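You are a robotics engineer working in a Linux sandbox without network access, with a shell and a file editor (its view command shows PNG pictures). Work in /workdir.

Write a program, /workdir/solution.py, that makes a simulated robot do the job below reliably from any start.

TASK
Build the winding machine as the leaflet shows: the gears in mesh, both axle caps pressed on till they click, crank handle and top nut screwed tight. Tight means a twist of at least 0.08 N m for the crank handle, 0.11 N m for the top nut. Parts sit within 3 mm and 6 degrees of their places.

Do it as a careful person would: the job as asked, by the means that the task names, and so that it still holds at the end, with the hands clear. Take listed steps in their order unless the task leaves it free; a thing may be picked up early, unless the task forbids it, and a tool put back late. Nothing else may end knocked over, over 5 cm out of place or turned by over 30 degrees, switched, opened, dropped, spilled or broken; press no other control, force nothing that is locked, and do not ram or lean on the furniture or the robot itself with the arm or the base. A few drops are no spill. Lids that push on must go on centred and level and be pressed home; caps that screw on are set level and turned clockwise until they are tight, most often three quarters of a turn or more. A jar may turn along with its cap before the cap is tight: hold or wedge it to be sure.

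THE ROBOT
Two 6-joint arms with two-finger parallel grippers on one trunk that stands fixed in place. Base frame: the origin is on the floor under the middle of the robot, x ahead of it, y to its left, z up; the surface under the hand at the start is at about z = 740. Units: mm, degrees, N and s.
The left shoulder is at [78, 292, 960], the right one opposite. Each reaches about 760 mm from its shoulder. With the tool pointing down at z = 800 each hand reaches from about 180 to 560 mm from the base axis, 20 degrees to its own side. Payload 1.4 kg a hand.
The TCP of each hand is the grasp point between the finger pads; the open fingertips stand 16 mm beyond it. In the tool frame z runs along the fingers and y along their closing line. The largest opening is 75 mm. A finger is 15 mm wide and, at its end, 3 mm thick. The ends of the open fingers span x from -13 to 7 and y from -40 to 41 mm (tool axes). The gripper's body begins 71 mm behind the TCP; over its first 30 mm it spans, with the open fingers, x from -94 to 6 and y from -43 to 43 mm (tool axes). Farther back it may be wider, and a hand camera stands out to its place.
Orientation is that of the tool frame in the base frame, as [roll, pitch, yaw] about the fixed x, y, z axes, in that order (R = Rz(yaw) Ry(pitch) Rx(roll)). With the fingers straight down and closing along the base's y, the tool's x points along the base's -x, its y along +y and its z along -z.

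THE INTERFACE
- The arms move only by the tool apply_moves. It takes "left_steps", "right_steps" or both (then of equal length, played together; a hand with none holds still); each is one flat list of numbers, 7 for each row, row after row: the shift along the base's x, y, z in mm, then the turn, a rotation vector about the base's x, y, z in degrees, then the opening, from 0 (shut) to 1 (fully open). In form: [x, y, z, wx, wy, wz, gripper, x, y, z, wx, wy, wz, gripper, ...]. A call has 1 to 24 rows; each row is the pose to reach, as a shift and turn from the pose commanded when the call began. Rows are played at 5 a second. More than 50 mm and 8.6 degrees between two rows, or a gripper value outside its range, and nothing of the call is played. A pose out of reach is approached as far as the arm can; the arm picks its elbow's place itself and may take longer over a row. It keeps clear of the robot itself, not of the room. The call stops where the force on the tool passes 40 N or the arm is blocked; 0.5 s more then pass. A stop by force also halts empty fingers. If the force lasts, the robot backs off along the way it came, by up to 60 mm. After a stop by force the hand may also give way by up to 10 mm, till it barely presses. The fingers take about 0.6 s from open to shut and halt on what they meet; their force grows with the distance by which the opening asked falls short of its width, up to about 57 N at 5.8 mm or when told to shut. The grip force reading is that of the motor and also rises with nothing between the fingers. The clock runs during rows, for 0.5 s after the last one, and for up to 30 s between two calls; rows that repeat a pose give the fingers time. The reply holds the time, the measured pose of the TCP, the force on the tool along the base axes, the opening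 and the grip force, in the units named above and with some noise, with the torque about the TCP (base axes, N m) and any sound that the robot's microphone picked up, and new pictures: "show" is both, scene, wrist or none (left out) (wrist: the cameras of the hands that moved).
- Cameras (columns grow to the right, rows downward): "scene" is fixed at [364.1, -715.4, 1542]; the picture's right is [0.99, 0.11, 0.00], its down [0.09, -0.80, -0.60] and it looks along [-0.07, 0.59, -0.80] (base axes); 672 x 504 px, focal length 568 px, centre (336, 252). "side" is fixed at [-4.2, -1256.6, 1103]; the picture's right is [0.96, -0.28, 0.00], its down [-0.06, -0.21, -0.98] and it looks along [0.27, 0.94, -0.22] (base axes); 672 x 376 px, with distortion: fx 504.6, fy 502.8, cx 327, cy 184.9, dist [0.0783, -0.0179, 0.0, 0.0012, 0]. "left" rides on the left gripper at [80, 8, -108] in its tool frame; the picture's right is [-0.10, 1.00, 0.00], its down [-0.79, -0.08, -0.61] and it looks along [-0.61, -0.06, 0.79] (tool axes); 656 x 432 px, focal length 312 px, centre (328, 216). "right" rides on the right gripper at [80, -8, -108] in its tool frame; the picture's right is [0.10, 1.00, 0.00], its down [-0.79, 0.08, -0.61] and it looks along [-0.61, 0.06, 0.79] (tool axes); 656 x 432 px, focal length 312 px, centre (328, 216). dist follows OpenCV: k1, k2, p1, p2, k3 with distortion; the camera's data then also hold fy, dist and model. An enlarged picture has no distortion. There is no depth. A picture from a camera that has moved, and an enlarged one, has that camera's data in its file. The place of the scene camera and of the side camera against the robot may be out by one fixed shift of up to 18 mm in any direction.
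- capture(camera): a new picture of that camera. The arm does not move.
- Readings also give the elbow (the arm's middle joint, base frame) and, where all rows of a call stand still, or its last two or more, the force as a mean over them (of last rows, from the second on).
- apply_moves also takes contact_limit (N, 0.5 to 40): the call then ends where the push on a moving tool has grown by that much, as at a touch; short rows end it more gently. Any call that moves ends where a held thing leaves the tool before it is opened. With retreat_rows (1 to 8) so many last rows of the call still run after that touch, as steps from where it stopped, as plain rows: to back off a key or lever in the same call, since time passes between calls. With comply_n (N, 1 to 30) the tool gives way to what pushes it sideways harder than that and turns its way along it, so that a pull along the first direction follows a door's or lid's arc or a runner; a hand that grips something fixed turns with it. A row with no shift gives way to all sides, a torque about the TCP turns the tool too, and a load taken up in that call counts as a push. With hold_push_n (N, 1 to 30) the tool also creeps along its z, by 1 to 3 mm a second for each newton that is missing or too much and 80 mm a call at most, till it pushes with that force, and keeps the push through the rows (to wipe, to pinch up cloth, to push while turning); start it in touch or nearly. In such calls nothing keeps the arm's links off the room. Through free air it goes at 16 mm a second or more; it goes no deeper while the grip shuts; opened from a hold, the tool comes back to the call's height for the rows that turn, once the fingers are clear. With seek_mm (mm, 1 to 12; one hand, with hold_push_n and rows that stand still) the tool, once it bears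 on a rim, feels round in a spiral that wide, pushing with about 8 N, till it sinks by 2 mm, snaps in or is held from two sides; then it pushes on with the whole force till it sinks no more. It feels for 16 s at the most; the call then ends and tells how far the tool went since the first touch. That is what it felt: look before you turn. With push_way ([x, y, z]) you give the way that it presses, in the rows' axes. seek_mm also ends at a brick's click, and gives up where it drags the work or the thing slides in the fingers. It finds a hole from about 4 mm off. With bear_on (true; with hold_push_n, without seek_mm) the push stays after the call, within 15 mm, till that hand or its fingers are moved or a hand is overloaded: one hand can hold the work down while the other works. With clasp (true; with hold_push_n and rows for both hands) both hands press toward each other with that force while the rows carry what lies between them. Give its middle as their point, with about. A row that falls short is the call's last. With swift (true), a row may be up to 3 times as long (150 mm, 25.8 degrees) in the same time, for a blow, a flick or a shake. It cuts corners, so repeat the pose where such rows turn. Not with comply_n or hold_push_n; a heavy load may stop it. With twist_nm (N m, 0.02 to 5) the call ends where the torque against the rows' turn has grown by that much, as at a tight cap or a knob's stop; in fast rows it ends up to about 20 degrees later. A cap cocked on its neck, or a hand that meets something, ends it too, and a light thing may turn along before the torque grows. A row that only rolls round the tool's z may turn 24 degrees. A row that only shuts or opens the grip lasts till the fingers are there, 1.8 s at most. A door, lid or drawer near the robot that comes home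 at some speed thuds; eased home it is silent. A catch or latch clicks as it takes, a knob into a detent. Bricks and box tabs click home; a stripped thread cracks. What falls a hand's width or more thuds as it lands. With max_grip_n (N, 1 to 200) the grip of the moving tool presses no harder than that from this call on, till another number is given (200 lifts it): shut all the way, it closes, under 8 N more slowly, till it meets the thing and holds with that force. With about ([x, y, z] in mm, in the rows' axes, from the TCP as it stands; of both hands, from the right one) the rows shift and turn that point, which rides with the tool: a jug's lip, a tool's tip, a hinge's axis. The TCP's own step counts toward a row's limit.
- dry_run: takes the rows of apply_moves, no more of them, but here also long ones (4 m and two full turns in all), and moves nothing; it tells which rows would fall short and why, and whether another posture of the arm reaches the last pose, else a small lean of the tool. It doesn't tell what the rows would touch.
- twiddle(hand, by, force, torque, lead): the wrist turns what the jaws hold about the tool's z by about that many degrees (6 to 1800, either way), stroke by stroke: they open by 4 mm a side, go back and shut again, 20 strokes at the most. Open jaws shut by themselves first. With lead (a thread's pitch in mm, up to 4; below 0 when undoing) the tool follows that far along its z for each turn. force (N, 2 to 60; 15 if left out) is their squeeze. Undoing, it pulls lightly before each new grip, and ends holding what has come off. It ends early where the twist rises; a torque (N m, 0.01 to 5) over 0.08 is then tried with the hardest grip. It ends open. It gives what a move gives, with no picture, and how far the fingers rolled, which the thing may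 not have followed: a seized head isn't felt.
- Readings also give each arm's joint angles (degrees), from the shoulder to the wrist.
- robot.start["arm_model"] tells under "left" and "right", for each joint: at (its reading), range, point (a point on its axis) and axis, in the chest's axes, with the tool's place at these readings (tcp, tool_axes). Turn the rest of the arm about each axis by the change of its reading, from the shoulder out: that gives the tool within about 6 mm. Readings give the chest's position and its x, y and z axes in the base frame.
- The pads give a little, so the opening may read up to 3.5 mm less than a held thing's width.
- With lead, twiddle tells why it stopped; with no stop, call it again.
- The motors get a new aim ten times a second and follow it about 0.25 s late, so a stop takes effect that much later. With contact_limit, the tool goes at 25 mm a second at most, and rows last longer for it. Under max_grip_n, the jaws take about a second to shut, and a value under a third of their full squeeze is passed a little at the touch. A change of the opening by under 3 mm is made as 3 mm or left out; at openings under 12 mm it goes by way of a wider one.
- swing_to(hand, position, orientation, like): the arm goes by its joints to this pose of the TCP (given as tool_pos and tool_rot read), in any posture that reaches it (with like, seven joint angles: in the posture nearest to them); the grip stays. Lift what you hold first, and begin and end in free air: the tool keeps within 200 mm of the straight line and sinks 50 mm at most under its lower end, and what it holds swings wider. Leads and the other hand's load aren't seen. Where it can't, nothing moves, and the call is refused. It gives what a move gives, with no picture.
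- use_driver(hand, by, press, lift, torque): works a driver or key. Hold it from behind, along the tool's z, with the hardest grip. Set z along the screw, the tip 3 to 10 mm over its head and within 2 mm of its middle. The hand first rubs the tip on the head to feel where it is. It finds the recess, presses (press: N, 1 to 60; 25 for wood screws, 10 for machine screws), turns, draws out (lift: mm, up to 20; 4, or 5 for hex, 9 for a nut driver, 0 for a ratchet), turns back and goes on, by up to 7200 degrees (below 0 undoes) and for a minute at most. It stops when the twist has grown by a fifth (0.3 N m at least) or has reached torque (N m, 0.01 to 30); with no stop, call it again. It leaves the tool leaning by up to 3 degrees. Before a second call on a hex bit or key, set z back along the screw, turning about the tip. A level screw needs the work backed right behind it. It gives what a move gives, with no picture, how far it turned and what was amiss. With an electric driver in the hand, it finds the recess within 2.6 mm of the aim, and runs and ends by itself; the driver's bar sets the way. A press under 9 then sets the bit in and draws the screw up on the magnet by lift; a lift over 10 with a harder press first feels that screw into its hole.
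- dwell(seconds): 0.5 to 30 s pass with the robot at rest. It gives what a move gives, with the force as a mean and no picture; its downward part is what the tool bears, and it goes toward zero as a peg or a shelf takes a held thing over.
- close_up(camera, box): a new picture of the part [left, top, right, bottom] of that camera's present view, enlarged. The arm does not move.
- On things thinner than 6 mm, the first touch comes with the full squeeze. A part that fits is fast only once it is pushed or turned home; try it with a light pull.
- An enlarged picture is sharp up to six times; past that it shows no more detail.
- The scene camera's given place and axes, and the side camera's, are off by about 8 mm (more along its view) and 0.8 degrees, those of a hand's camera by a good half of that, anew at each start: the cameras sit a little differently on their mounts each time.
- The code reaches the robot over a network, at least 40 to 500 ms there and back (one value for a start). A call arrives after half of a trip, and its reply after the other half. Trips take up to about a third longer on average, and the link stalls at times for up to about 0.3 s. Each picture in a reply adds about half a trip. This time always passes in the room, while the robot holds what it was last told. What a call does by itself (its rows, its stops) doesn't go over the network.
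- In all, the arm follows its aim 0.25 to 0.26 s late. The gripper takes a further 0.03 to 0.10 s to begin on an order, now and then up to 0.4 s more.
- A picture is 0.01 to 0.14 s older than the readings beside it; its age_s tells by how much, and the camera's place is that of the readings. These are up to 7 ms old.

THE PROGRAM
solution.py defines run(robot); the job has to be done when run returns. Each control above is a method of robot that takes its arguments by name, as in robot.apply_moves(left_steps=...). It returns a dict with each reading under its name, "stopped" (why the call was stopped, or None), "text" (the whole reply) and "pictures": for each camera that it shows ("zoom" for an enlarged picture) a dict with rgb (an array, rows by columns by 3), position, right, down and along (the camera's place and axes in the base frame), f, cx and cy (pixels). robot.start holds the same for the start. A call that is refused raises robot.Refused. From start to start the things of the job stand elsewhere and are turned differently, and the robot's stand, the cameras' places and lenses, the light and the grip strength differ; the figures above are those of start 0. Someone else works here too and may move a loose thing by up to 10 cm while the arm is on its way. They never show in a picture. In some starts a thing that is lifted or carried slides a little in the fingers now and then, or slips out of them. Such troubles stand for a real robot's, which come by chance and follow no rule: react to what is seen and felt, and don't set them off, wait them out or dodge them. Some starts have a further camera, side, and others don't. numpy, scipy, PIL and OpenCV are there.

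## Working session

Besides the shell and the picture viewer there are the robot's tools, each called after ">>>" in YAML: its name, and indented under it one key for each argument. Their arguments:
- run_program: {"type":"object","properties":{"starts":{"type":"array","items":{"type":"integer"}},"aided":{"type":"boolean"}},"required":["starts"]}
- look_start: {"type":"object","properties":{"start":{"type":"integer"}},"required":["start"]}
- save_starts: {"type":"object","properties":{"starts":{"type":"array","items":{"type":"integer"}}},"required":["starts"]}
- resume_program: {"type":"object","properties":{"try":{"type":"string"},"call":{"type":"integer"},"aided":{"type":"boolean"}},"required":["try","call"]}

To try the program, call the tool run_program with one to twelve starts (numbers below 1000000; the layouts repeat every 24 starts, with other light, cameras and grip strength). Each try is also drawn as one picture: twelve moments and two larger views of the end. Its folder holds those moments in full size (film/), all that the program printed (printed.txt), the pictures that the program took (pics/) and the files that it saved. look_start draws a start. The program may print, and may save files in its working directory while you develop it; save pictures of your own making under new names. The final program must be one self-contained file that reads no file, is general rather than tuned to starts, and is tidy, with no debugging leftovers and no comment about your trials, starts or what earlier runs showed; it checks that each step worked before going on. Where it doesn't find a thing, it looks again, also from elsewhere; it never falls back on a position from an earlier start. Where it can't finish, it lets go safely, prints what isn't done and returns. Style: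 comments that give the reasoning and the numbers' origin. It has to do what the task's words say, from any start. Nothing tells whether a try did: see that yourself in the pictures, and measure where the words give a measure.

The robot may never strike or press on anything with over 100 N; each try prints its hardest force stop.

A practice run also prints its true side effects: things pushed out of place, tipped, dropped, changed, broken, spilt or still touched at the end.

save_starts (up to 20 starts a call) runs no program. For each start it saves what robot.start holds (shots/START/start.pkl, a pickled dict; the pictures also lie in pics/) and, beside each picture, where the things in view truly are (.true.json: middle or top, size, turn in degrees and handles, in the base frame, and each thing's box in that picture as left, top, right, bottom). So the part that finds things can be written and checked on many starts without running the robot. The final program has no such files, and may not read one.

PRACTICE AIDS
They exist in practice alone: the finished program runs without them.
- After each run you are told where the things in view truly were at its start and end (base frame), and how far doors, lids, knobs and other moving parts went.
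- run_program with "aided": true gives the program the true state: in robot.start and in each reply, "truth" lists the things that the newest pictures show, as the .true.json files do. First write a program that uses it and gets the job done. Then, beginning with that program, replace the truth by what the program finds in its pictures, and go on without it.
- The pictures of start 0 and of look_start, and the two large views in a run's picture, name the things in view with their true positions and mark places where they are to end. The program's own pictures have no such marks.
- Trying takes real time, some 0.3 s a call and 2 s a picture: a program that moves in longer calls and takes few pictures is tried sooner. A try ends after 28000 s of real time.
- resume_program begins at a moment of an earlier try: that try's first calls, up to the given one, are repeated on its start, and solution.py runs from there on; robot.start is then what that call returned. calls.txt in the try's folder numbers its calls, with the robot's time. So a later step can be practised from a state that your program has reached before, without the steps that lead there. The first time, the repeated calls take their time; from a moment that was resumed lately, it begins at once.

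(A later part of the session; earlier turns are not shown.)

```bash
cd /workdir; ls; wc -l src/*.py dev/*.py; cat solution.py; cat l.sh; ls runs 2>/dev/null | tail -20
```

```text
cal13.pkl
dev
kin0.py
l.sh
m.py
pics
runs
shots
solution.py
src
start0
summ.py
t.py
v
   178 src/a_math.py
   285 src/b_shape.py
   100 src/c_world.py
   289 src/d_arm.py
    65 src/e_parts.py
   215 src/f_plan.py
   104 src/g_sight.py
   242 src/h_hands.py
   310 src/i_find.py
   257 src/j_carry.py
   320 src/k_job.py
   129 src/l_run.py
    81 dev/aid.py
    52 dev/ba.py
    57 dev/ba2.py
    29 dev/batch.py
    24 dev/col.py
    27 dev/f1.py
    52 dev/feas.py
    22 dev/geo.py
    52 dev/kin.py
     5 dev/mos.py
    58 dev/mv.py
    27 dev/parts0.py
    11 dev/plot.py
   128 dev/rig.py
    19 dev/scale.py
     9 dev/tr.py
   178 dev/vis.py
  3325 total
import sys;sys.path.insert(0,'/workdir/dev')
from rig import *
trace(Carry,'take','hand_over','set_down','clasp','find','bring','enter','ease','lower','leave')
@guarded
def run(robot):
    w=Job(Bot(robot))
    try: w.prepare()
    finally: mark(w);compare(w)
    whole(w)
    w.retire(None);print('ALL DONE')
#!/bin/bash
# compact log: l.sh RUN_START [from-pattern] [width]
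d=/workdir/runs/$(printf %03d ${1%_*})_start${1#*_}
sed -n "/${2:-.}/,\$p" $d/log.txt | grep -v "sc 0.[5-9]\|^tries\|^rect\|^flips\|^insert\|^At the\| clasp \| find \|^FOLLOW\|^Traceback\|^  File\|^    [a-z]" | grep -v '^    [ ~a-z^]*[~^]' | sed "s/', '/ /g; s/the commanded pose is now the measured one//" | cut -c1-${3:-170}
041_start12
041_start2
041_start4
041_start5
041_start6
041_start7
041_start8
041_start9
042_start0
042_start1
042_start10
042_start11
042_start12
042_start2
042_start4
042_start5
042_start6
042_start7
042_start8
042_start9
```

```bash
cd /workdir; cat src/a_math.py src/b_shape.py src/c_world.py
```

```text
import collections
import contextlib
import functools
import itertools

import cv2
import numpy as np
from scipy.spatial.transform import Rotation

UP = np.array([0.0, 0.0, 1.0])
TABLE = 740.0


class Trouble(Exception):
    """A step did not go as planned; the text says what was seen or felt."""


# ---------------------------------------------------------------- poses (4 x 4, mm and degrees)

def rot(v):
    return Rotation.from_rotvec(np.asarray(v, float), degrees=True).as_matrix()


def rvec(R):
    return Rotation.from_matrix(R).as_rotvec(degrees=True)


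def unit(v):
    return np.asarray(v, float) / (np.linalg.norm(v) + 1e-12)


def pose(p=(0, 0, 0), R=np.eye(3)):
    T = np.eye(4)
    T[:3, :3], T[:3, 3] = R, p
    return T


def inv(T):
    return pose(-T[:3, :3].T @ T[:3, 3], T[:3, :3].T)


def apply(T, P):
    return np.asarray(P, float) @ T[:3, :3].T + T[:3, 3]


def spin(deg):
    return pose(R=rot([0, 0, deg]))


def raised(T, mm):
    return pose([0, 0, mm]) @ T


def heading(v):
    return float(np.degrees(np.arctan2(v[1], v[0])))


def wrap(deg, period=360.0):
    return (deg + period / 2) % period - period / 2


def angle(a, b):
    return float(np.degrees(np.arccos(np.clip(unit(a) @ unit(b), -1, 1))))


def tip_onto(a, b):
    """The shortest turn that lays direction a onto b."""
    axis = np.cross(a, b)
    return rot(unit(axis if axis.any() else np.cross(a, [1, 0.3, 0])) * angle(a, b))


def twist(T):
    """How far a pose is turned about its z axis, once that axis is set upright."""
    return heading(tip_onto(T[:3, 2], UP) @ T[:3, 0])


def nudge(T, x, pivot):
    """T shifted by x[:3] and turned by x[3:] about the pivot."""
    R = rot(x[3:])
    return pose(pivot - R @ pivot + x[:3], R) @ T


def gap6(T, T0, point=(0, 0, 0)):
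    """The nudge that takes T0 to T, told at a point of their own frame."""
    return np.r_[apply(T, point) - apply(T0, point), rvec(T[:3, :3] @ T0[:3, :3].T)]


def between(A, B, t):
    return nudge(A, gap6(B, A) * t, A[:3, 3])


def spread(mm, deg):
    return np.diag(np.r_[np.broadcast_to(mm, 3), np.broadcast_to(deg, 3)].astype(float) ** 2)


# ---------------------------------------------------------------- the arms' geometry

SIDE = {"left": 1.0, "right": -1.0}
# Joint ranges from arm_model; the elbow is kept 25 degrees short of straight, where it loses control.
LOW = np.array([-148.0, -88, 25, -88, 2, -118])
HIGH = np.array([173.0, 118, 175, 88, 178, 118])
UPPER_ARM, FOREARM, FOREARM_BEND = 264.0, np.hypot(245, 60), np.arctan2(60, 245)


def tool(p, yaw=0.0, lean=0.0):
    """Fingers down, closing level. Yaw 0 has the camera on the robot's side; a positive lean
    points the fingers away from the camera."""
    return pose(p, rot([0, 0, yaw]) @ rot([0, -lean, 0]) @ np.diag([-1.0, 1, -1]))


def links(hand, q):
    """The tool's pose, and a point on each joint's axis and its direction. The numbers are those
    of arm_model with all joints turned back to zero."""
    s = SIDE[hand]
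    points = np.array([[60, 0, 960], [80, 0, 960], [80, 0, 1224], [20, 0, 1469], [20, 0, 1543],
                       [20, 0, 1543]]) + [0, 300 * s, 0]
    axes = np.array([[0, 0, -s], [0, 1, 0], [0, 1, 0], [0, 1, 0], [-s, 0, 0], [0, 1, 0]])
    M = np.eye(4)
    for i, R in enumerate(rot(axes * np.asarray(q)[:, None])):
        step = pose(points[i] - R @ points[i], R)
        points[i], axes[i] = apply(M, points[i]), M[:3, :3] @ axes[i]
        M = M @ step
    return M @ pose([64, 133.7 * s, 1543], np.array([[1, 0, 0], [0, 0, -s], [0, s, 0]])), points, axes


def fk(hand, q):
    return links(hand, q)[0]


def jacobian(hand, q, point):
    """Shift of a point that rides on the tool (mm) and turn (degrees) per degree of each joint."""
    _, points, axes = links(hand, q)
    return np.vstack([np.radians(np.cross(axes, point - points)).T, axes.T])


def ik(hand, T):
    """Joint angles with the elbow up, for one pose or a stack. Out of reach, the elbow reads straight."""
    s = SIDE[hand]
    x, z = T[..., :3, 0], T[..., :3, 2]
    wrist = T[..., :3, 3] - 44 * x - 166.3 * z - [60, 300 * s, 960]
    swing = np.arctan2(wrist[..., 1], wrist[..., 0])
    out = np.stack([np.cos(swing), np.sin(swing), 0 * swing], -1)
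    pitch = (np.arctan2((z * out).sum(-1), z[..., 2]) + np.pi / 4) % (2 * np.pi) - np.pi / 4
    r = (wrist * out).sum(-1) - 20 - 74 * np.sin(pitch)
    h = wrist[..., 2] - 74 * np.cos(pitch)
    bend = np.arccos(np.clip((r * r + h * h - UPPER_ARM ** 2 - FOREARM ** 2) / (2 * UPPER_ARM * FOREARM), -1, 1))
    shoulder = np.arctan2(r, h) - np.arctan2(FOREARM * np.sin(bend), UPPER_ARM + FOREARM * np.cos(bend))
    elbow = bend + FOREARM_BEND
    flap = np.arccos(np.clip(-s * (z * np.cross(UP, out)).sum(-1), -1, 1))
    x0 = np.cos(pitch)[..., None] * out - np.sin(pitch)[..., None] * UP
    roll = -s * np.arctan2((np.cross(x0, x) * z).sum(-1), (x0 * x).sum(-1))
    return np.degrees(np.stack([-s * swing, shoulder, elbow, pitch - shoulder - elbow, flap, roll], -1))


def leeway(q):
    """Degrees left to the nearest joint's end; below zero the pose is out of reach."""
    return np.minimum(q - LOW, HIGH - q).min(-1)


def hand_distance(P, gap):
    """Distance of points (tool frame) from the fingers, the rail, the motor and the camera on its
    stalk. The outline comes from the task's figures and from pictures of one hand by the other."""
    x, y, z = P[..., 0], np.abs(P[..., 1]), P[..., 2]
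    back = np.interp(z, [-50, -39, -21, 1.6, 15], [-95, -66, -42, -16, -5])
    thick = np.interp(z, [-50, -40, -13, 15], [22, 17.5, 7.3, 3])

    def box(*d):
        d = np.stack(d)
        return np.linalg.norm(np.maximum(d, 0), axis=0) + np.minimum(d.max(0), 0)

    return np.minimum.reduce([
        box(np.maximum(x - 7, 0.65 * (back - x)), np.maximum(gap / 2 - y, y - gap / 2 - thick),
            np.maximum(z - 15.5, -72 - z)),
        box(np.abs(x + 44) - 51, y - 50, np.abs(z + 72) - 13),
        box(np.hypot(x + 44, y) - 29, np.abs(z + 140) - 60),
        box(np.abs(x + 82) - 13, y - 16, np.abs(z + 95) - 12),
        box(np.abs(x - 30) - 50, y - 12, np.abs(z + 118) - 5),
        np.sqrt((x - 87) ** 2 + np.maximum(y - 8, 0) ** 2 + (z + 117) ** 2) - 17])
from a_math import *

# ---------------------------------------------------------------- solids and their visible edges


class Lathe:
    """A round solid, or a hole, from its (radius, height) profile; smooth lists rings without a crease."""

    def __init__(self, profile, at=(0, 0), hole=False, smooth=()):
        self.r, self.z = np.array(profile, float).T
        self.z = self.z + 1e-6 * np.arange(len(self.z))
        self.at, self.hole, self.smooth = np.array([*at, 0.0]), hole, smooth

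    def inside(self, P, m):
        r, z = np.hypot(P[..., 0] - self.at[0], P[..., 1] - self.at[1]), P[..., 2]
        pick = np.minimum if m > 0 else np.maximum
        wall = pick(np.interp(z - m, self.z, self.r), np.interp(z + m, self.z, self.r))
        return (r < wall - m) & (z > self.z[0] + m) & (z < self.z[-1] - m)

    def edges(self, eye, step):
        for i, (r, z) in enumerate(zip(self.r, self.z)):
            if i not in self.smooth:
                a = np.linspace(0, 2 * np.pi, int(np.clip(2 * np.pi * r / step, 16, 120)), endpoint=False)
                yield np.c_[r * np.cos(a), r * np.sin(a), z + 0 * a] + self.at, np.c_[-np.sin(a), np.cos(a), 0 * a]
        e = eye - self.at
        for r, z, dr, h in zip(self.r, self.z, np.diff(self.r), np.diff(self.z)):
            if h < max(1.4, 0.8 * step) or self.hole:
                continue
            # The outline of a cone is where the eye lies in its tangent plane.
            c = (r + dr / h * (e[2] - z)) / (np.hypot(e[0], e[1]) + 1e-6)
            if abs(c) < 0.97:
                n = int(np.clip(h / step, 1, 40))
                for a in np.arctan2(e[1], e[0]) + np.arccos(c) * np.array([1, -1]):
                    out = np.array([np.cos(a), np.sin(a), 0])
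                    line = out * dr + UP * h
                    yield (self.at + out * r + UP * z + (np.arange(n)[:, None] + 0.5) / n * line,
                           np.tile(unit(line), (n, 1)))


class Prism:
    """An upright solid, or a hole, whose outline is star-shaped about its middle."""

    def __init__(self, outline, z0, z1, at=(0, 0), hole=False, rims=(0, 1), posts=True):
        self.outline, self.z, self.at = np.array(outline, float), (z0, z1), np.array([*at, 0.0])
        self.hole, self.rims, self.posts = hole, rims, posts
        t = np.linspace(0, 1, 200, endpoint=False)[None, :, None]
        p = (self.outline[:, None] * (1 - t) + np.roll(self.outline, -1, 0)[:, None] * t).reshape(-1, 2)
        self.wall = np.interp(np.linspace(-np.pi, np.pi, 5761), np.arctan2(p[:, 1], p[:, 0]), np.hypot(*p.T),
                              period=2 * np.pi)

    def inside(self, P, m):
        x, y, z = P[..., 0] - self.at[0], P[..., 1] - self.at[1], P[..., 2]
        wall = self.wall[np.rint((np.arctan2(y, x) / np.pi + 1) * 2880).astype(int)]
        return (np.hypot(x, y) < wall - 2 * m) & (z > self.z[0] + m) & (z < self.z[1] - m)

    def edges(self, eye, step):
        d = np.roll(self.outline, -1, 0) - self.outline
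        length = np.hypot(*d.T)
        n = np.clip(np.round(length / step), 1, 60).astype(int)
        i = np.repeat(np.arange(len(n)), n)
        t = (np.arange(len(i)) - np.repeat(np.cumsum(n) - n, n) + 0.5) / n[i]
        for rim in self.rims:
            yield (np.c_[self.outline[i] + t[:, None] * d[i], self.z[rim] + 0 * t] + self.at,
                   np.c_[d[i] / length[i, None], 0 * t])
        if self.posts:
            k = int(np.clip((self.z[1] - self.z[0]) / step, 1, 30))
            z = self.z[0] + (np.arange(k) + 0.5) / k * (self.z[1] - self.z[0])
            P = np.c_[np.repeat(self.outline, k, 0), np.tile(z, len(d))] + self.at
            yield P, np.tile(UP, (len(P), 1))


class Bar:
    """An upright box whose edges are rounded: only its outline shows sharply."""
    hole = False

    def __init__(self, a, b, z0, z1, rounding):
        self.mid, self.rounding = UP * (z0 + z1) / 2, rounding
        self.half = np.array([a, b, z1 - z0]) / 2 - rounding

    def inside(self, P, m):
        return np.linalg.norm(np.maximum(np.abs(P - self.mid) - self.half, 0), axis=-1) < self.rounding - m

    def edges(self, eye, step):
        axes = np.eye(3)
        for along, i, j in ((0, 1, 2), (1, 2, 0), (2, 0, 1)):
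            n = int(np.clip(2 * self.half[along] / step, 1, 60))
            for a, b in ((1, 1), (1, -1), (-1, 1), (-1, -1)):
                corner = self.mid + (a * axes[i] + b * axes[j]) * self.half
                out = unit(np.cross(axes[along], eye - corner))
                if out[i] * a * out[j] * b > -0.05:
                    out = out * np.sign(out[i] * a + out[j] * b)
                    t = (2 * np.arange(n)[:, None] + 1) / n - 1
                    yield corner + out * self.rounding + t * axes[along] * self.half, np.tile(axes[along], (n, 1))


class Eyelet:
    """A wire ring that stands in the y-z plane."""
    hole = False

    def __init__(self, height, radius, wire):
        self.mid, self.radius, self.wire = UP * height, radius, wire

    def inside(self, P, m):
        return np.hypot(np.hypot(P[..., 1], P[..., 2] - self.mid[2]) - self.radius, P[..., 0]) < self.wire - m

    def edges(self, eye, step):
        a = np.linspace(0, 2 * np.pi, int(np.clip(2 * np.pi * self.radius / step, 12, 60)), endpoint=False)
        P = self.mid + self.radius * np.c_[0 * a, np.cos(a), np.sin(a)]
        along = np.c_[0 * a, -np.sin(a), np.cos(a)]
        side = np.cross(along, eye - P)
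        side *= self.wire / (np.linalg.norm(side, axis=1)[:, None] + 1e-9)
        yield P + side, along
        yield P - side, along


def sight_lines(P, eye, lo, hi, steps):
    """Which lines from the points to the eye cross a box, and points along them inside it."""
    d = eye - P
    with np.errstate(divide="ignore", invalid="ignore"):
        a, b = (lo - P) / d, (hi - P) / d
    t0 = np.maximum(np.nanmax(np.minimum(a, b), 1), 0)
    t1 = np.minimum(np.nanmin(np.maximum(a, b), 1), 1)
    k = t1 > t0
    return k, P[k, None] + (t0[k, None] + (t1 - t0)[k, None] * steps)[..., None] * d[k, None]


class Shape:
    """Solids and holes about one axis. It looks the same after a turn by period (0: after any turn)."""

    def __init__(self, *solids, period=0):
        self.solids, self.period = solids, period
        self.corners = np.vstack([p for s in solids for eye in np.eye(3)[:2] * 1e3 for p, _ in s.edges(eye, 6)])
        self.lo, self.hi = self.corners.min(0), self.corners.max(0)
        self.mid = np.array([0, 0, (self.lo[2] + self.hi[2]) / 2])
        self.radius = np.linalg.norm(self.corners - self.mid, axis=1).max()
        self._skin = None

    def inside(self, P, m=0.12):
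        out = np.all((P > self.lo - 1) & (P < self.hi + 1), -1)
        Q = P[out]
        hit = np.zeros(len(Q), bool)
        for s in self.solids:
            hit = hit & ~s.inside(Q, -m) if s.hole else hit | s.inside(Q, m)
        out[out] = hit
        return out

    def skin(self):
        """Points a few millimetres apart all over it, for telling how near the hand comes."""
        if self._skin is None:
            step = float(np.clip(self.radius / 10, 3, 7))
            grid = np.stack(np.meshgrid(*[np.linspace(a, b, int((b - a) / step) + 2) for a, b in
                                          zip(self.lo, self.hi)]), -1).reshape(-1, 3)
            grid = grid[self.inside(grid, -0.3)]
            bare = ~(self.inside(grid + UP * step) & self.inside(grid - UP * step))
            sides = [p for s in self.solids for eye in ([1e3, 0, 0], [0, 1e3, 0])
                     for p, _ in s.edges(np.array(eye), step)]
            P = np.vstack([grid[bare]] + sides)
            self._skin = P[np.unique(np.rint(P / step * 1.5), axis=0, return_index=True)[1]]
        return self._skin

    def hides(self, P, eye):
        k, Q = sight_lines(P, eye, self.lo, self.hi, np.linspace(0.05, 1, 28) ** 1.8)
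        k[k] = self.inside(Q).any(1)
        return k

    def edges(self, eye, step):
        P, V = map(np.vstack, zip(*[e for s in self.solids for e in s.edges(eye, step)]))
        seen = ~self.hides(P, eye)
        return P[seen], V[seen]


class Fingers:
    """The fingers as their own camera sees them: a chain of edges in the tool frame, for a shut hand."""
    chain = np.array([(7.18, 17.53, -40), (6.27, 7.28, -13.31), (5.78, 2.73, 14.13), (5.78, 0, 14.13),
                      (1.27, 0, 14.17), (-4.94, 0, 14.04), (-16.07, 0, 1.6), (-46.15, 0, -45)])
    mid, radius, period = np.zeros(3), 60.0, 360

    def __init__(self):
        self.gap = 75.0

    def hides(self, P, eye):
        k, Q = sight_lines(P, eye, np.array([-100, -65, -85]), np.array([10, 65, 18]), np.linspace(0.01, 1, 40) ** 1.5)
        k[k] = (hand_distance(Q, self.gap) < 0.8).any(1)
        return k

    def edges(self, eye, step):
        P, V = [], []
        for side in (1, -1):
            chain = (self.chain + [0, self.gap / 2, 0]) * [1, side, 1]
            for a, b in zip(chain, chain[1:]):
                t = np.linspace(0.12, 0.88, max(2, int(np.linalg.norm(b - a) / step)))[:, None]
                P.append(a + (b - a) * t)
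                V.append(unit(b - a) + 0 * t)
        return np.vstack(P), np.vstack(V)


def rect(a, b):
    return [(a / 2, -b / 2), (a / 2, b / 2), (-a / 2, b / 2), (-a / 2, -b / 2)]


# ---------------------------------------------------------------- fitting a shape to a picture's edges

class Picture:
    def __init__(self, data):
        self.rgb, self.f = data["rgb"], data["f"]
        self.centre = np.array([data["cx"], data["cy"]]) - 0.5
        self.size = np.array(self.rgb.shape[1::-1])
        self.blurred = {}

    def pixels(self, P):
        return self.centre + self.f * P[..., :2] / np.maximum(P[..., 2:], 1)

    def shows(self, P):
        u = self.pixels(P)
        return (P[:, 2] > 30) & np.all((u > 3) & (u < self.size - 4), 1)

    def smooth(self, sigma):
        """Brightness and two colour differences; wood on green differs more in colour than in brightness."""
        if sigma not in self.blurred:
            mix = np.array([[0.33, 0.34, 0.33], [1.5, -1.5, 0], [0.5, 0.5, -1]], np.float32)
            self.blurred[sigma] = cv2.transform(cv2.GaussianBlur(self.rgb.astype(np.float32), (0, 0), sigma), mix)
        return self.blurred[sigma]

    def edges_near(self, u, normal, reach):
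        """The three strongest edges across each model edge: offsets in pixels, and contrasts."""
        sigma = 0.7 if reach < 7 else 1.2 if reach < 16 else 2.2
        n = np.ceil(1.5 * reach / sigma) + 1
        d = np.arange(-n, n + 1) * sigma / 1.5
        along, v = np.c_[normal[:, 1], -normal[:, 0]] * sigma * 2, 0
        for k in (-1, 0, 1):
            g = ((u + k * along)[:, None] + d[None, :, None] * normal[:, None]).astype(np.float32)
            v = v + cv2.remap(self.smooth(sigma), g[..., 0], g[..., 1], cv2.INTER_CUBIC,
                              borderMode=cv2.BORDER_REPLICATE) / 3
        slope = np.linalg.norm(v[:, 2:] - v[:, :-2], axis=2) / (v[..., :1].mean(1) + 15)
        a, b, c = slope[:, :-2], slope[:, 1:-1], slope[:, 2:]
        peak = np.where((b > a) & (b >= c), b, 0)
        offset = d[2:-2] + sigma / 1.5 * np.clip(0.5 * (a - c) / np.minimum(a - 2 * b + c, -1e-6), -0.5, 0.5)
        best = np.argsort(-peak, 1)[:, :3]
        return np.take_along_axis(offset, best, 1), np.take_along_axis(peak, best, 1)


def visible_edges(shape, T, pic, others=(), spacing=7):
    """Edge points and their directions in the camera's frame; others are (shape, pose) that may hide them."""
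    depth = max(60, apply(T, shape.mid)[2])
    P, V = shape.edges(inv(T)[:3, 3], max(0.7, spacing * depth / pic.f))
    P, V = apply(T, P), V @ T[:3, :3].T
    k = pic.shows(P)
    for other, where in others:
        back = inv(where)
        k[k] = ~other.hides(apply(back, P[k]), back[:3, 3])
    return P[k], V[k]


def edge_slopes(pic, P, V, pivot):
    """The edges' normals in the picture, and their pixels along these per mm and degree of a nudge."""
    t = V[:, :2] - P[:, :2] * V[:, 2:] / P[:, 2:]
    normal = np.c_[-t[:, 1], t[:, 0]] / (np.linalg.norm(t, axis=1)[:, None] + 1e-9)
    g = pic.f / P[:, 2:] * np.c_[normal, -(normal * P[:, :2]).sum(1) / P[:, 2]]
    return normal, np.c_[g, np.radians(np.cross(P - pivot, g))]


def fit(shape, T, pic, expected, cov, others=(), reaches=(6, 3, 1.5, 0.8)):
    """Refines T, a pose in the camera's frame, searching ever less far (mm) for the edges.
    Gives the pose, the share of the edges that were found, its covariance and the edge points' count."""
    info = np.linalg.inv(cov)
    for mm in reaches:
        pivot = apply(T, shape.mid)
        P, V = visible_edges(shape, T, pic, others)
        if len(P) < 12:
            return T, 0.0, cov, len(P)
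        normal, J = edge_slopes(pic, P, V, pivot)
        reach = float(np.clip(mm * pic.f / np.median(P[:, 2]), 2.5, 45))
        offset, contrast = pic.edges_near(pic.pixels(P), normal, reach)
        # A contrast of 0.035 is about twice the pictures' grain.
        trust = contrast ** 2 / (contrast ** 2 + 0.035 ** 2) * (1 + contrast / (contrast[:, :1] + 1e-9)) / 2
        x, x0 = np.zeros(6), gap6(T, expected, shape.mid)
        for narrowing in (0.7, 0.5, 0.4, 0.3, 0.25, 0.2, 0.2):
            s = max(narrowing * reach, 0.6)
            w = trust * np.exp(-0.5 * ((offset - (J @ x)[:, None]) / s) ** 2)
            w = w / (w.sum(1)[:, None] + 0.15) / (2 * s) ** 2
            H = J.T @ (J * w.sum(1)[:, None]) + info
            x = np.linalg.solve(H, J.T @ (w * offset).sum(1) - info @ x0)
        T = nudge(T, x, pivot)
    miss = (offset - (J @ x)[:, None]) / max(0.9, 0.25 * reach)
    return T, float((trust * np.exp(-0.5 * miss ** 2)).max(1).mean()), np.linalg.inv(H), len(P)
from b_shape import *

# ---------------------------------------------------------------- what is known about arms and things


class Belief:
    """One Kalman filter over both arms' errors and the poses of all things. The arms' readings are some
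    degrees off, so each sighting of a thing that stands still also calibrates the arm that saw it."""

    def __init__(self):
        self.P = np.zeros((0, 0))
        self.members = []

    def enrol(self, member, sigma):
        n, k = len(self.P), len(sigma)
        self.P = np.pad(self.P, (0, k))
        self.P[n:, n:] = np.diag(np.square(sigma))
        self.members.append(member)
        return slice(n, n + k)

    def transform(self, at, rows, noise):
        """Makes the errors at this place a linear mix of all present errors, plus new noise."""
        self.P[at] = rows @ self.P
        self.P[:, at] = self.P @ rows.T
        self.P[at, at] += noise

    def learn(self, J, prior, shift, posterior):
        """Takes in that the quantity J x, known to within prior, was found shifted and known better."""
        gain = self.P @ J.T @ np.linalg.inv(prior)
        self.P -= gain @ (prior - posterior) @ gain.T
        self.P = (self.P + self.P.T) / 2
        step = gain @ shift
        for m in self.members:
            m.correct(step[m.at])


def carried(turn, lever):
    """How a nudge in axes turned by turn, about a pivot at -lever from a point, moves that point."""
    J = np.kron(np.eye(2), turn)
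    J[:3, 3:] = np.radians(np.cross(turn.T, lever)).T
    return J


class Thing:
    """A rigid thing that rests on the table (no parent), on another thing, or in a hand."""

    def __init__(self, belief, name, shape):
        self.belief, self.name, self.shape = belief, name, shape
        self.parent, self.local, self.known = None, pose(), False
        self.at = belief and belief.enrol(self, np.zeros(6))

    @property
    def pose(self):
        return self.local if self.parent is None else self.parent.pose @ self.local

    @property
    def mid(self):
        return apply(self.pose, self.shape.mid)

    def correct(self, step):
        self.local = nudge(self.local, step, apply(self.local, self.shape.mid))

    def slopes(self, point):
        """How all errors in the filter shift a point that rides on this thing, and turn it."""
        if self.parent is None:
            J, frame = np.zeros((6, len(self.belief.P))), np.eye(3)
        else:
            J, frame = self.parent.slopes(point), self.parent.pose[:3, :3]
        J[:, self.at] += carried(frame, point - self.mid)
        return J

    def put(self, local, cov, parent=None):
        """Starts afresh from this pose in the parent's frame."""
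        self.parent, self.local, self.known = parent, local, True
        self.belief.transform(self.at, np.zeros((6, len(self.belief.P))), cov)

    def hand_to(self, parent, cov):
        """From now on it moves with another parent; cov is how far it may shift in the change."""
        T, J = self.pose, self.slopes(self.mid)
        if parent is not None:
            J = np.kron(np.eye(2), parent.pose[:3, :3].T) @ (J - parent.slopes(self.mid))
            T = inv(parent.pose) @ T
        self.parent, self.local = parent, T
        self.belief.transform(self.at, J, cov)

    def loosen(self, cov):
        self.belief.P[self.at, self.at] += cov

    def seen_from(self, camera):
        """Its pose in the camera's frame, that pose's slopes and its covariance. The added floor is what
        edges can't tell: 0.3 % of the distance along the line of sight, a little across it."""
        mid, T = self.mid, inv(camera.pose) @ self.pose
        J = np.kron(np.eye(2), camera.pose[:3, :3].T) @ (self.slopes(mid) - camera.slopes(mid))
        sight = apply(T, self.shape.mid)
        floor = spread(0.08, 0.08 + 3 / self.shape.radius)
        floor[:3, :3] += np.outer(sight, sight) * DEPTH_DOUBT ** 2
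        return T, J, J @ self.belief.P @ J.T + floor


DEPTH_DOUBT = 0.003
```

```bash
cd /workdir; cat src/d_arm.py src/e_parts.py
```

```text
from c_world import *

# ---------------------------------------------------------------- moving one arm

# A joint trails its command by [1, load, direction, direction * |load|] . weights (degrees; load in N m).
# These are the weights that friction usually gives, and how far each move's end may teach them to differ.
LAG = np.c_[np.zeros((6, 2)), [0.58, 0.42, 0.67, 1.0, 0.98, 1.0], [0, 0.14, 0.1, 0, 0, 0]]
LAG_RANGE = np.array([0.4, 0.25, 0.45, 0.15])
# Behind its motor a joint bends (degrees per N m) and has play (degrees to each side).
BENDING = np.array([0, 0.09, 0.16, 0.7, 0.8, 0])
PLAY = np.array([0.16, 0.08, 0.08, 0.08, 0.08, 0.08])
WANDER = np.array([0.06, 0.07, 0.07, 0.09, 0.09, 0.09])  # what this model leaves unexplained, degrees
STIFFNESS = np.radians([80, 80, 80, 10, 10, 10])  # N m per degree between command and joint
PAD = np.array([0, 0, 9.0])  # the point between the pads that takes a part, 6.5 mm from the fingertips


class Stopped(Trouble):
    """The robot ended a move by itself."""


def gravity_torques(hand, q):
    """N m on each joint from upper arm, forearm, wrist and hand, taken as 0.5, 0.7, 0.35 and 0.9 kg."""
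    T, points, axes = links(hand, q)
    centres = np.array([(points[1] + points[2]) / 2, (points[2] + points[3]) / 2, points[4], apply(T, [-44, 0, -105])])
    kg = np.array([0.5, 0.7, 0.35, 0.9])
    return np.array([-0.00981 * kg[n:] @ np.cross(centres[n:] - p, UP) @ a
                     for n, p, a in zip((0, 0, 1, 2, 3, 3), points, axes)])


def camera_pose(data):
    u, _, v = np.linalg.svd(np.array([data["right"], data["down"], data["along"]]).T)
    return pose(data["position"], u @ v)


class Arm:
    def __init__(self, robot, hand, belief):
        self.robot, self.hand, self.belief = robot, hand, belief
        # Errors: six joint offsets, bendings, plays and wanders, and the shoulder's place.
        self.errors = np.r_[np.zeros(6), BENDING, PLAY, np.zeros(9)]
        self.at = belief.enrol(self, np.r_[0.7, 1.2, 1.2, 2.5, 2, 2, 0.4 * BENDING, 0.4 * PLAY, WANDER, 0, 0, 0])
        self.way, self.q, self.clicked, self.pushing, self.watching = np.zeros(6), None, False, 0.0, None
        # Over the table the TCP is read right to some millimetres, which ties the shoulder to the joints' errors.
        usual = tool([380, 250 * SIDE[hand], 850])
        undo = -jacobian(hand, ik(hand, usual), usual[:3, 3])[:3] @ self.error_terms(ik(hand, usual))
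        self.errors[24:] = undo @ self.errors[:24]
        belief.transform(slice(self.at.stop - 3, self.at.stop), undo @ np.eye(len(belief.P))[self.at][:24],
                         np.eye(3) * 5 ** 2)
        self.fingers = Thing(belief, "fingers", Fingers())
        self.fingers.put(pose(), spread(0, 0), self)
        self.note(robot.start)
        self.aim, self.opening, self.synced, self.held = fk(hand, self.q), 1.0, False, None
        self.mount = inv(self.reading(robot.start)) @ camera_pose(robot.start["pictures"][hand])
        self.camera = Thing(belief, "camera", Fingers())
        self.camera.put(self.mount, spread(4, 0.5), self)
        self.lag = LAG.copy()
        self.lag_cov = np.tile(np.diag([0.1, 0.05, 0.15, 0.04]) ** 2, (6, 1, 1))
        self.kick = np.full((6, 2), 1.5)

    # -- where it is

    def reading(self, reply):
        R = Rotation.from_euler("xyz", reply[self.hand + "_tool_rot"], degrees=True).as_matrix()
        return pose(reply[self.hand + "_tool_pos"], R)

    def note(self, reply):
        """Takes the joint angles from a reply, sharpened by the tool's position, which has finer digits."""
        q, T = np.delete(reply[self.hand + "_joint angles"], 2), self.reading(reply)
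        J = jacobian(self.hand, q, T[:3, 3]) / np.array([0.1] * 3 + [0.05] * 3)[:, None]
        miss = gap6(T, fk(self.hand, q)) / np.array([0.1] * 3 + [0.05] * 3)
        self.arrive(q + np.linalg.solve(J.T @ J + np.eye(6) / 0.05 ** 2, J.T @ miss))
        self.fingers.shape.gap = self.gap = reply[self.hand + "_finger_gap"]
        self.clicked |= any("heard" in line and ("snap" in line or "click" in line) for line in reply["text"].splitlines())
        self.reply = reply

    def arrive(self, q):
        """The wander of the joints is forgotten over some 25 degrees of travel."""
        moved = np.zeros(6) if self.q is None else q - self.q
        self.q, self.way = q, np.clip(self.way + moved / PLAY * (np.abs(moved) > 0.05), -1, 1)
        keep = np.exp(-np.linalg.norm(moved) / 25)
        at = slice(self.at.start + 18, self.at.start + 24)
        self.errors[18:24] *= keep
        self.belief.transform(at, keep * np.eye(len(self.belief.P))[at], np.diag((1 - keep ** 2) * WANDER ** 2))
        self.correct(0)

    def error_terms(self, q):
        return np.hstack([np.eye(6), np.diag(gravity_torques(self.hand, q)), np.diag(-self.way), np.eye(6)])

    def true_pose(self, q):
        return pose(self.errors[24:]) @ fk(self.hand, q + self.error_terms(q) @ self.errors[:24])

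    def joints_for(self, T):
        q = true = ik(self.hand, pose(-self.errors[24:]) @ T)
        for _ in range(2):
            q = true - self.error_terms(q) @ self.errors[:24]
        return q

    def solve(self, Ts):
        """The same for a stack of poses, with the arm taken to sag as it does now."""
        return ik(self.hand, pose(-self.errors[24:]) @ Ts) - self.error_terms(self.q) @ self.errors[:24]

    def correct(self, step):
        self.errors = self.errors + step
        self.pose = self.true_pose(self.q)

    def slopes(self, point):
        J, terms = np.zeros((6, len(self.belief.P))), self.error_terms(self.q)
        J[:, self.at] = np.c_[jacobian(self.hand, self.q + terms @ self.errors[:24], point) @ terms, np.eye(6, 3)]
        return J

    # -- commands

    def send(self, commands, opening=None, **options):
        """Plays joint commands, a row each; steps too long for a row are split."""
        self.opening = self.opening if opening is None else float(np.clip(opening, 0, 1))
        poses = [self.aim]
        for q in commands:
            T, last = fk(self.hand, np.clip(q, LOW - [0, 0, 5, 0, 0, 0], HIGH)), poses[-1]
            step = gap6(T, last)
            n = int(max(np.linalg.norm(step[:3]) / 48, np.linalg.norm(step[3:]) / 8.3)) + 1
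            poses += [between(last, T, (i + 1) / n) for i in range(n)]
        for i in range(1, len(poses), 24):
            rows = [float(x) for T in poses[i:i + 24] for x in (*gap6(T, self.aim), self.opening)]
            reply = self.robot.apply_moves(**{self.hand + "_steps": rows}, **options)
            self.aim = poses[i:i + 24][-1]
            self.heed(reply)

    def heed(self, reply):
        self.note(reply)
        if reply["stopped"]:
            self.sync()
            raise Stopped(f"the {self.hand} arm was {reply['stopped'].split(';')[0]}")

    def sync(self, q=None):
        """Rows count from the commanded pose, which a stop or the robot's own pressing leaves some 15 mm in
        doubt. Only swing_to sets it outright; a swing to where the arm is doesn't move it."""
        self.aim = fk(self.hand, self.command(np.clip(self.q if q is None else q, LOW + 2, HIGH - 2)))
        self.synced, self.pushing = False, 0.0
        with contextlib.suppress(self.robot.Refused):
            self.note(self.robot.swing_to(
                hand=self.hand, position=self.aim[:3, 3].tolist(),
                orientation=Rotation.from_matrix(self.aim[:3, :3]).as_euler("xyz", degrees=True).tolist()))
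            self.synced = True

    def lag_terms(self, q, direction):
        load = gravity_torques(self.hand, q)
        return np.c_[np.ones(6), load, direction + 0 * load, direction * np.abs(load)]

    def command(self, q, direction=0.0):
        """The command that holds the joints at q: mid-way in their friction, or just pulling them along."""
        return q + (self.lag_terms(q, direction) * self.lag).sum(1)

    def follow(self, path, free=True, extra=0.0, relax=True, **options):
        """Takes the joints along the path, a row for each point, leading each by its friction."""
        direction, run, commands, last = np.zeros(6), np.zeros(6), [], self.q
        for q in path:
            direction = np.clip(direction + (q - last) / 0.15, -1, 1)
            run = np.where(run * (q - last) < 0, 0, run) + q - last
            commands.append(self.command(q, direction) + extra)
            last = q
        self.send(commands + commands[-1:] + [self.command(last) + extra] * relax, **options)
        short = np.linalg.norm(gap6(fk(self.hand, last), fk(self.hand, self.q)) * [1, 1, 1, 3, 3, 3])
        if short > 25:
            self.sync()
            raise Stopped(f"the {self.hand} arm fell {short:.0f} mm short")
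        if free and self.synced:
            for j, terms in enumerate(self.lag_terms(last, direction)):
                if abs(run[j]) > 0.8:
                    C = self.lag_cov[j] + np.diag([0.02, 0.003, 0.02, 0.003]) ** 2
                    gain = C @ terms / (terms @ C @ terms + 0.16 ** 2)
                    # An unnoticed touch must not pass for friction, hence the limits.
                    miss = np.clip(last[j] - self.q[j], -0.6, 0.6)
                    self.lag[j] = np.clip(self.lag[j] + gain * miss, LAG[j] - LAG_RANGE, LAG[j] + LAG_RANGE)
                    self.lag_cov[j] = C - np.outer(gain, terms @ C)

    @staticmethod
    def eased(steps):
        """Shares of a way for about this many full steps, with a slow start and a slower end."""
        n = int(np.ceil(1.4 * steps)) + 2
        return np.sin(np.pi / 2 * np.arange(1, n + 1) / n) ** 2

    def travel(self, q, pace=45.0):
        """Straight in joint space; pace is in mm a row."""
        step = gap6(fk(self.hand, q), fk(self.hand, self.q))
        steps = max(np.linalg.norm(step[:3]), 5.5 * np.linalg.norm(step[3:])) / pace
        self.follow([self.q + t * (q - self.q) for t in self.eased(steps)])

    def line(self, T, pace=12.0, about=(0, 0, 0), **how):
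        """Takes a point of the tool frame along a straight line."""
        A, B = self.pose @ pose(about), T @ pose(about)
        step = gap6(B, A)
        steps = max(np.linalg.norm(step[:3]), 3 * np.linalg.norm(step[3:])) / pace
        poses = [between(A, B, t) @ inv(pose(about)) for t in self.eased(steps)]
        self.follow([self.joints_for(P) for P in poses], **how)

    def rise(self, mm, pace=8.0):
        """Straight up, or as far as the arm reaches."""
        heights = np.linspace(0, mm, int(mm / 5) + 2)
        reached = np.cumprod(leeway(self.solve(np.array([raised(self.pose, z) for z in heights[1:]]))) > -3)
        self.line(raised(self.pose, heights[reached.sum()]), pace, PAD, free=False)

    def dipped(self, T, mm, point=(0, 0, 0)):
        """T after the shoulder alone has lowered this point of the tool by mm."""
        q = self.joints_for(T)
        q[1] -= mm / jacobian(self.hand, q, apply(T, point))[2, 1]
        return self.true_pose(q)

    def dip(self, mm, point=(0, 0, 0), tolerance=1.0):
        """Lowers by the shoulder alone. The other joints stay stuck in their friction, so the aim holds."""
        shoulder, lever = np.eye(6)[1], jacobian(self.hand, self.q, apply(self.pose, point))[2, 1]
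        goal, lead = self.q[1] - mm / lever, 0.0
        for _ in range(3):
            step = goal - self.q[1]
            if step * np.sign(mm) * -lever < tolerance:
                break
            self.follow([self.q + t * step * shoulder for t in self.eased(abs(step * lever) / 2.5)], False, lead * shoulder)
            lead += 0.6 * (goal - self.q[1])

    def trim(self, T, point=(0, 0, 0), tolerance=0.3, rolling=False):
        """Brings a point of the tool onto the arc along which the shoulder will take it to its place in T.
        A stuck joint jumps 0.4 degrees once it breaks loose, so the light wrist joints are given kicks of
        one row instead: beyond about 1.5 times their friction they move 0.45 degrees per degree more."""
        joints = [3, 4, 5] if rolling else [3, 4]
        for _ in range(6):
            miss, J = gap6(T, self.pose, point), jacobian(self.hand, self.q, apply(self.pose, point))
            rows = [0, 1, 2, 5] if rolling else [0, 1, 2]
            A = J[np.ix_(rows, joints + [1])]
            want = np.linalg.solve(A.T @ A + 0.02 * np.eye(len(rows)), A.T @ miss[rows])[:-1]
            off = np.abs(want) * np.maximum(np.linalg.norm(J[:3, joints], axis=0), 0.7)
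            if np.linalg.norm(off) < tolerance:
                break
            if np.abs(want).max() > 4:
                raise Trouble(f"the {self.hand} arm is far off its aim")
            if np.abs(want).max() > 0.8:
                self.follow([self.q + np.eye(6)[joints].T @ want * t for t in (0.5, 0.8, 1)])
                continue
            active = [(j, w) for j, w, o in zip(joints, want, off) if o > 0.55 * tolerance]
            before, rest = self.q, self.command(self.q)
            friction, kick = self.command(self.q, 1.0) - rest, np.zeros(6)
            for j, w in active:
                kick[j] = np.sign(w) * (self.kick[j, int(w > 0)] * friction[j] + 0.85 * abs(w) / 0.45)
            self.send([rest, rest + kick, rest])
            for j, w in active:
                short = 0.85 * abs(w) - np.sign(w) * (self.q[j] - before[j])
                side = j, int(w > 0)
                self.kick[side] = np.clip(self.kick[side] + np.clip(0.6 * short / friction[j], -0.15, 0.15), 1.2, 1.8)

    def grip(self, gap, newtons=200.0):
        """A row that does nothing else lasts until the fingers have arrived."""
        self.opening = float(np.clip(gap / 75, 0, 1))
        self.heed(self.robot.apply_moves(**{self.hand + "_steps": [0.0] * 6 + [self.opening]}, max_grip_n=newtons))

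    def strain(self, deg=0.25):
        """Contact bends the arm behind its motors by an amount that no reading shows."""
        at = slice(self.at.start + 18, self.at.start + 24)
        self.belief.P[at, at] += np.diag((deg * np.array([0.5, 0.5, 0.7, 1, 1, 1])) ** 2)

    def pull(self, T, point):
        """The level force at a point of the tool that has bent the two soft wrist joints away from the pose T.
        Their friction, worth up to 2 N, comes on top of it."""
        levers = np.degrees(jacobian(self.hand, self.q, apply(self.pose, point))[:2, 3:5]) / 1000
        return np.r_[np.linalg.lstsq(levers.T, (STIFFNESS * (self.q - self.joints_for(T)))[3:5], rcond=0.2)[0], 0]

    def push(self, q, point, newtons):
        """Presses down at a point of the tool, which at the joint angles q just bears on the work. Each joint
        is led by what that force would bend it, so that the point neither slides nor tips. Beyond 11 degrees
        of lead the robot takes the arm for blocked, so its own pressing has to add the rest."""
        torque = -np.degrees(jacobian(self.hand, q, apply(fk(self.hand, q), point))[2]) / 1000
        lead = torque * (1 / STIFFNESS + BENDING)
        hold, led = self.command(q, np.clip(torque / 0.05, -1, 1)), min(newtons, 8.8 / np.abs(lead).max())
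        if led > self.pushing:
            self.send([hold + lead * n for n in np.r_[np.linspace(self.pushing, led, 5)[1:], led]])
            self.pushing = led
        if newtons > led + 2:
            self.press(min(newtons + 4, 30))

    def press(self, newtons, **seek):
        """Has the robot's own control press straight down; sync has to follow."""
        rows = ([0.0] * 6 + [self.opening]) * (4 if seek else 10)
        self.note(self.robot.apply_moves(**{self.hand + "_steps": rows}, hold_push_n=newtons, push_way=[0, 0, -1], **seek))

    def turn(self, axis, G, start, end, **how):
        """Takes the grasp G round the z axis of a pose, some 8 degrees a row, with a soft start and end."""
        shares = np.cumsum([0.4] + [1] * int(abs(end - start) / 8) + [0.4])
        self.follow([self.joints_for(axis @ spin(start + (end - start) * s / shares[-1]) @ G) for s in shares], **how)

    def picture(self, box=(0, 0, 656, 432)):
        data = self.robot.close_up(camera=self.hand, box=[float(x) for x in box])["pictures"]["zoom"]
        self.arrive((self.q + ik(self.hand, camera_pose(data) @ inv(self.mount))) / 2)
        return Picture(data)
from d_arm import *

# ---------------------------------------------------------------- the kit, measured in enlarged pictures


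def teeth(count, root, pitch):
    """A module 3 gear's outline, a tooth on its x axis; root and pitch are half a tooth's width there."""
    r = 1.5 * count
    flank = [(np.sqrt((r - 3.75) ** 2 - root ** 2), root), (r - 1, pitch), (r + 1.2, 1.75), (r + 3, 0.75)]
    tooth = np.array([(x, -y) for x, y in flank] + flank[::-1])
    return np.vstack([tooth @ rot([0, 0, 360 * i / count])[:2, :2].T for i in range(count)])


def hub(radius, foot, top):
    return Lathe([(radius, foot), (radius, top - 1), (radius - 1, top)])


def bore(top):
    return Lathe([(4.2, 0), (4.2, top)], hole=True, smooth=[0])


DECK = 21.0
TALL_X, IDLER_X, LARGE_X, SOCKET_X = -46.0, -3.5, 75.0, -120.0
CRANK = 38.0  # from the large gear's axis to its brass insert


def axle(x, shoulder, top):
    return Lathe(np.array([(11, 0), (11, 2), (4, 2), (4, shoulder), (3, shoulder), (3, top - 0.8), (2.2, top)])
                 + [0, DECK], at=(x, 0))


BASE = Shape(Prism(rect(290, 130), 0.8, DECK), Prism(rect(8.6, 14.6), 0, DECK, (SOCKET_X, 0), True, [1], False),
             axle(TALL_X, 120, 129.5), axle(IDLER_X, 24, 33.5), axle(LARGE_X, 24, 33.5), period=360)
RIGHT_BOARD = Shape(Prism(rect(220, 280), 0, 6, posts=False), Prism(rect(27, 27), 6, 18, (80, -30), rims=[1]), period=360)
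LEFT_BOARD = Shape(Prism(rect(220, 280), 0, 6, posts=False), Prism(rect(30, 30), 6, 21, (-60, 60), rims=[1]), period=360)
HOLDER = pose([-60, 60, 7]) @ spin(90)  # where the yarn guide stands on the left board
SLABS = {BASE: DECK, RIGHT_BOARD: 6.0, LEFT_BOARD: 6.0}  # what parts may rest on, and how thick it is
LARGE = Shape(Prism(teeth(36, 2.8, 2.36), 0, 10, posts=False), hub(14, 10, 22), bore(22),
              Lathe([(5.5, 9), (5.5, 10.1)], at=(CRANK, 0), smooth=[0]), period=10)
IDLER = Shape(Prism(teeth(16, 2.14, 2.35), 0, 10, posts=False), hub(12, 10, 22), bore(22), period=22.5)
SPINDLE = Shape(Prism(teeth(12, 1.93, 2.32), 0, 10, posts=False), hub(13.5, 10, 40.3), Prism(rect(17.7, 17.7), 40.3, 67.7), bore(68), period=90)
PLATE = Shape(Lathe([(45, 0.6), (45, 5.5), (19.35, 5.8), (19.35, 15.5)]),
              Prism(rect(18.7, 18.7), 0.6, 15.5, hole=True, posts=False), period=90)
CORE = Shape(Lathe([(18.4, 0.3), (19.7, 1.2), (15.45, 57.9), (13.85, 59.7)], smooth=[0]),
             Lathe([(4.95, 50), (4.95, 59.7)], hole=True, smooth=[0]), Prism(rect(20.5, 20.5), 0.3, 1.5, hole=True, rims=[], posts=False),
             Prism(rect(18.35, 18.35), 1.5, 14, hole=True, rims=[0], posts=False))
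CAP = Shape(Lathe([(9, 1), (9, 11.5), (7.56, 13.6)], smooth=[1]), Lathe([(3.2, 1), (3.2, 9)], hole=True, smooth=[1]))
NUT = Shape(Lathe([(11, 0.2), (12.75, 2), (12.75, 13.5), (11.7, 16.3)], smooth=[2]), Lathe([(3.1, 0.2), (3.1, 12)], hole=True, smooth=[1]))
HANDLE = Shape(Lathe([(1.9, 0), (2.4, 0.6), (2.4, 8), (8.3, 8), (8.4, 14), (10.45, 30), (10.45, 51.2), (8, 57), (0.3, 60)],
                     smooth=[1, 4, 5, 6, 8]))
GUIDE = Shape(Bar(8, 14, 0, 17, 0.5), Bar(14, 17.9, 15, 89, 2), Eyelet(98.2, 8.75, 1.5), period=180)

KIT = {"base": BASE, "right board": RIGHT_BOARD, "left board": LEFT_BOARD, "spindle gear": SPINDLE, "idler gear": IDLER,
       "large gear": LARGE, "first cap": CAP, "second cap": CAP, "yarn plate": PLATE, "winding core": CORE,
       "top nut": NUT, "crank handle": HANDLE, "yarn guide": GUIDE}

# Where the fingers may take a part: how low on its axis their tips go, its width there, and the tool's
# yaws that meet flats (none for a round place).
GRIPS = {LARGE: [(12.3, 28, ())], IDLER: [(12.3, 24, ())], SPINDLE: [(55, 17.7, (0, 90, 180, 270)), (18, 27, ())],
         PLATE: [(7.9, 38.7, ())], CORE: [(40, 33, ()), (24, 35, ())], CAP: [(2.6, 18, ())],
         NUT: [(3, 25.5, ())], HANDLE: [(36, 20.6, ()), (28, 20.6, ())],
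         GUIDE: [(70, 14, (90, 270)), (74, 20.5, (0, 180))]}
# The same for a hand that passes a part on and has to leave its top free, with the height of the pads.
HOLDS = {IDLER: [(2, 53, ())], SPINDLE: [(24, 27, ())], CORE: [(14, 37.5, ())], CAP: [(3.5, 18, ())],
         NUT: [(4, 25.5, ())], HANDLE: [(20, 17.8, ())], GUIDE: [(32, 18, (0, 180)), (32, 14, (90, 270))]}
```

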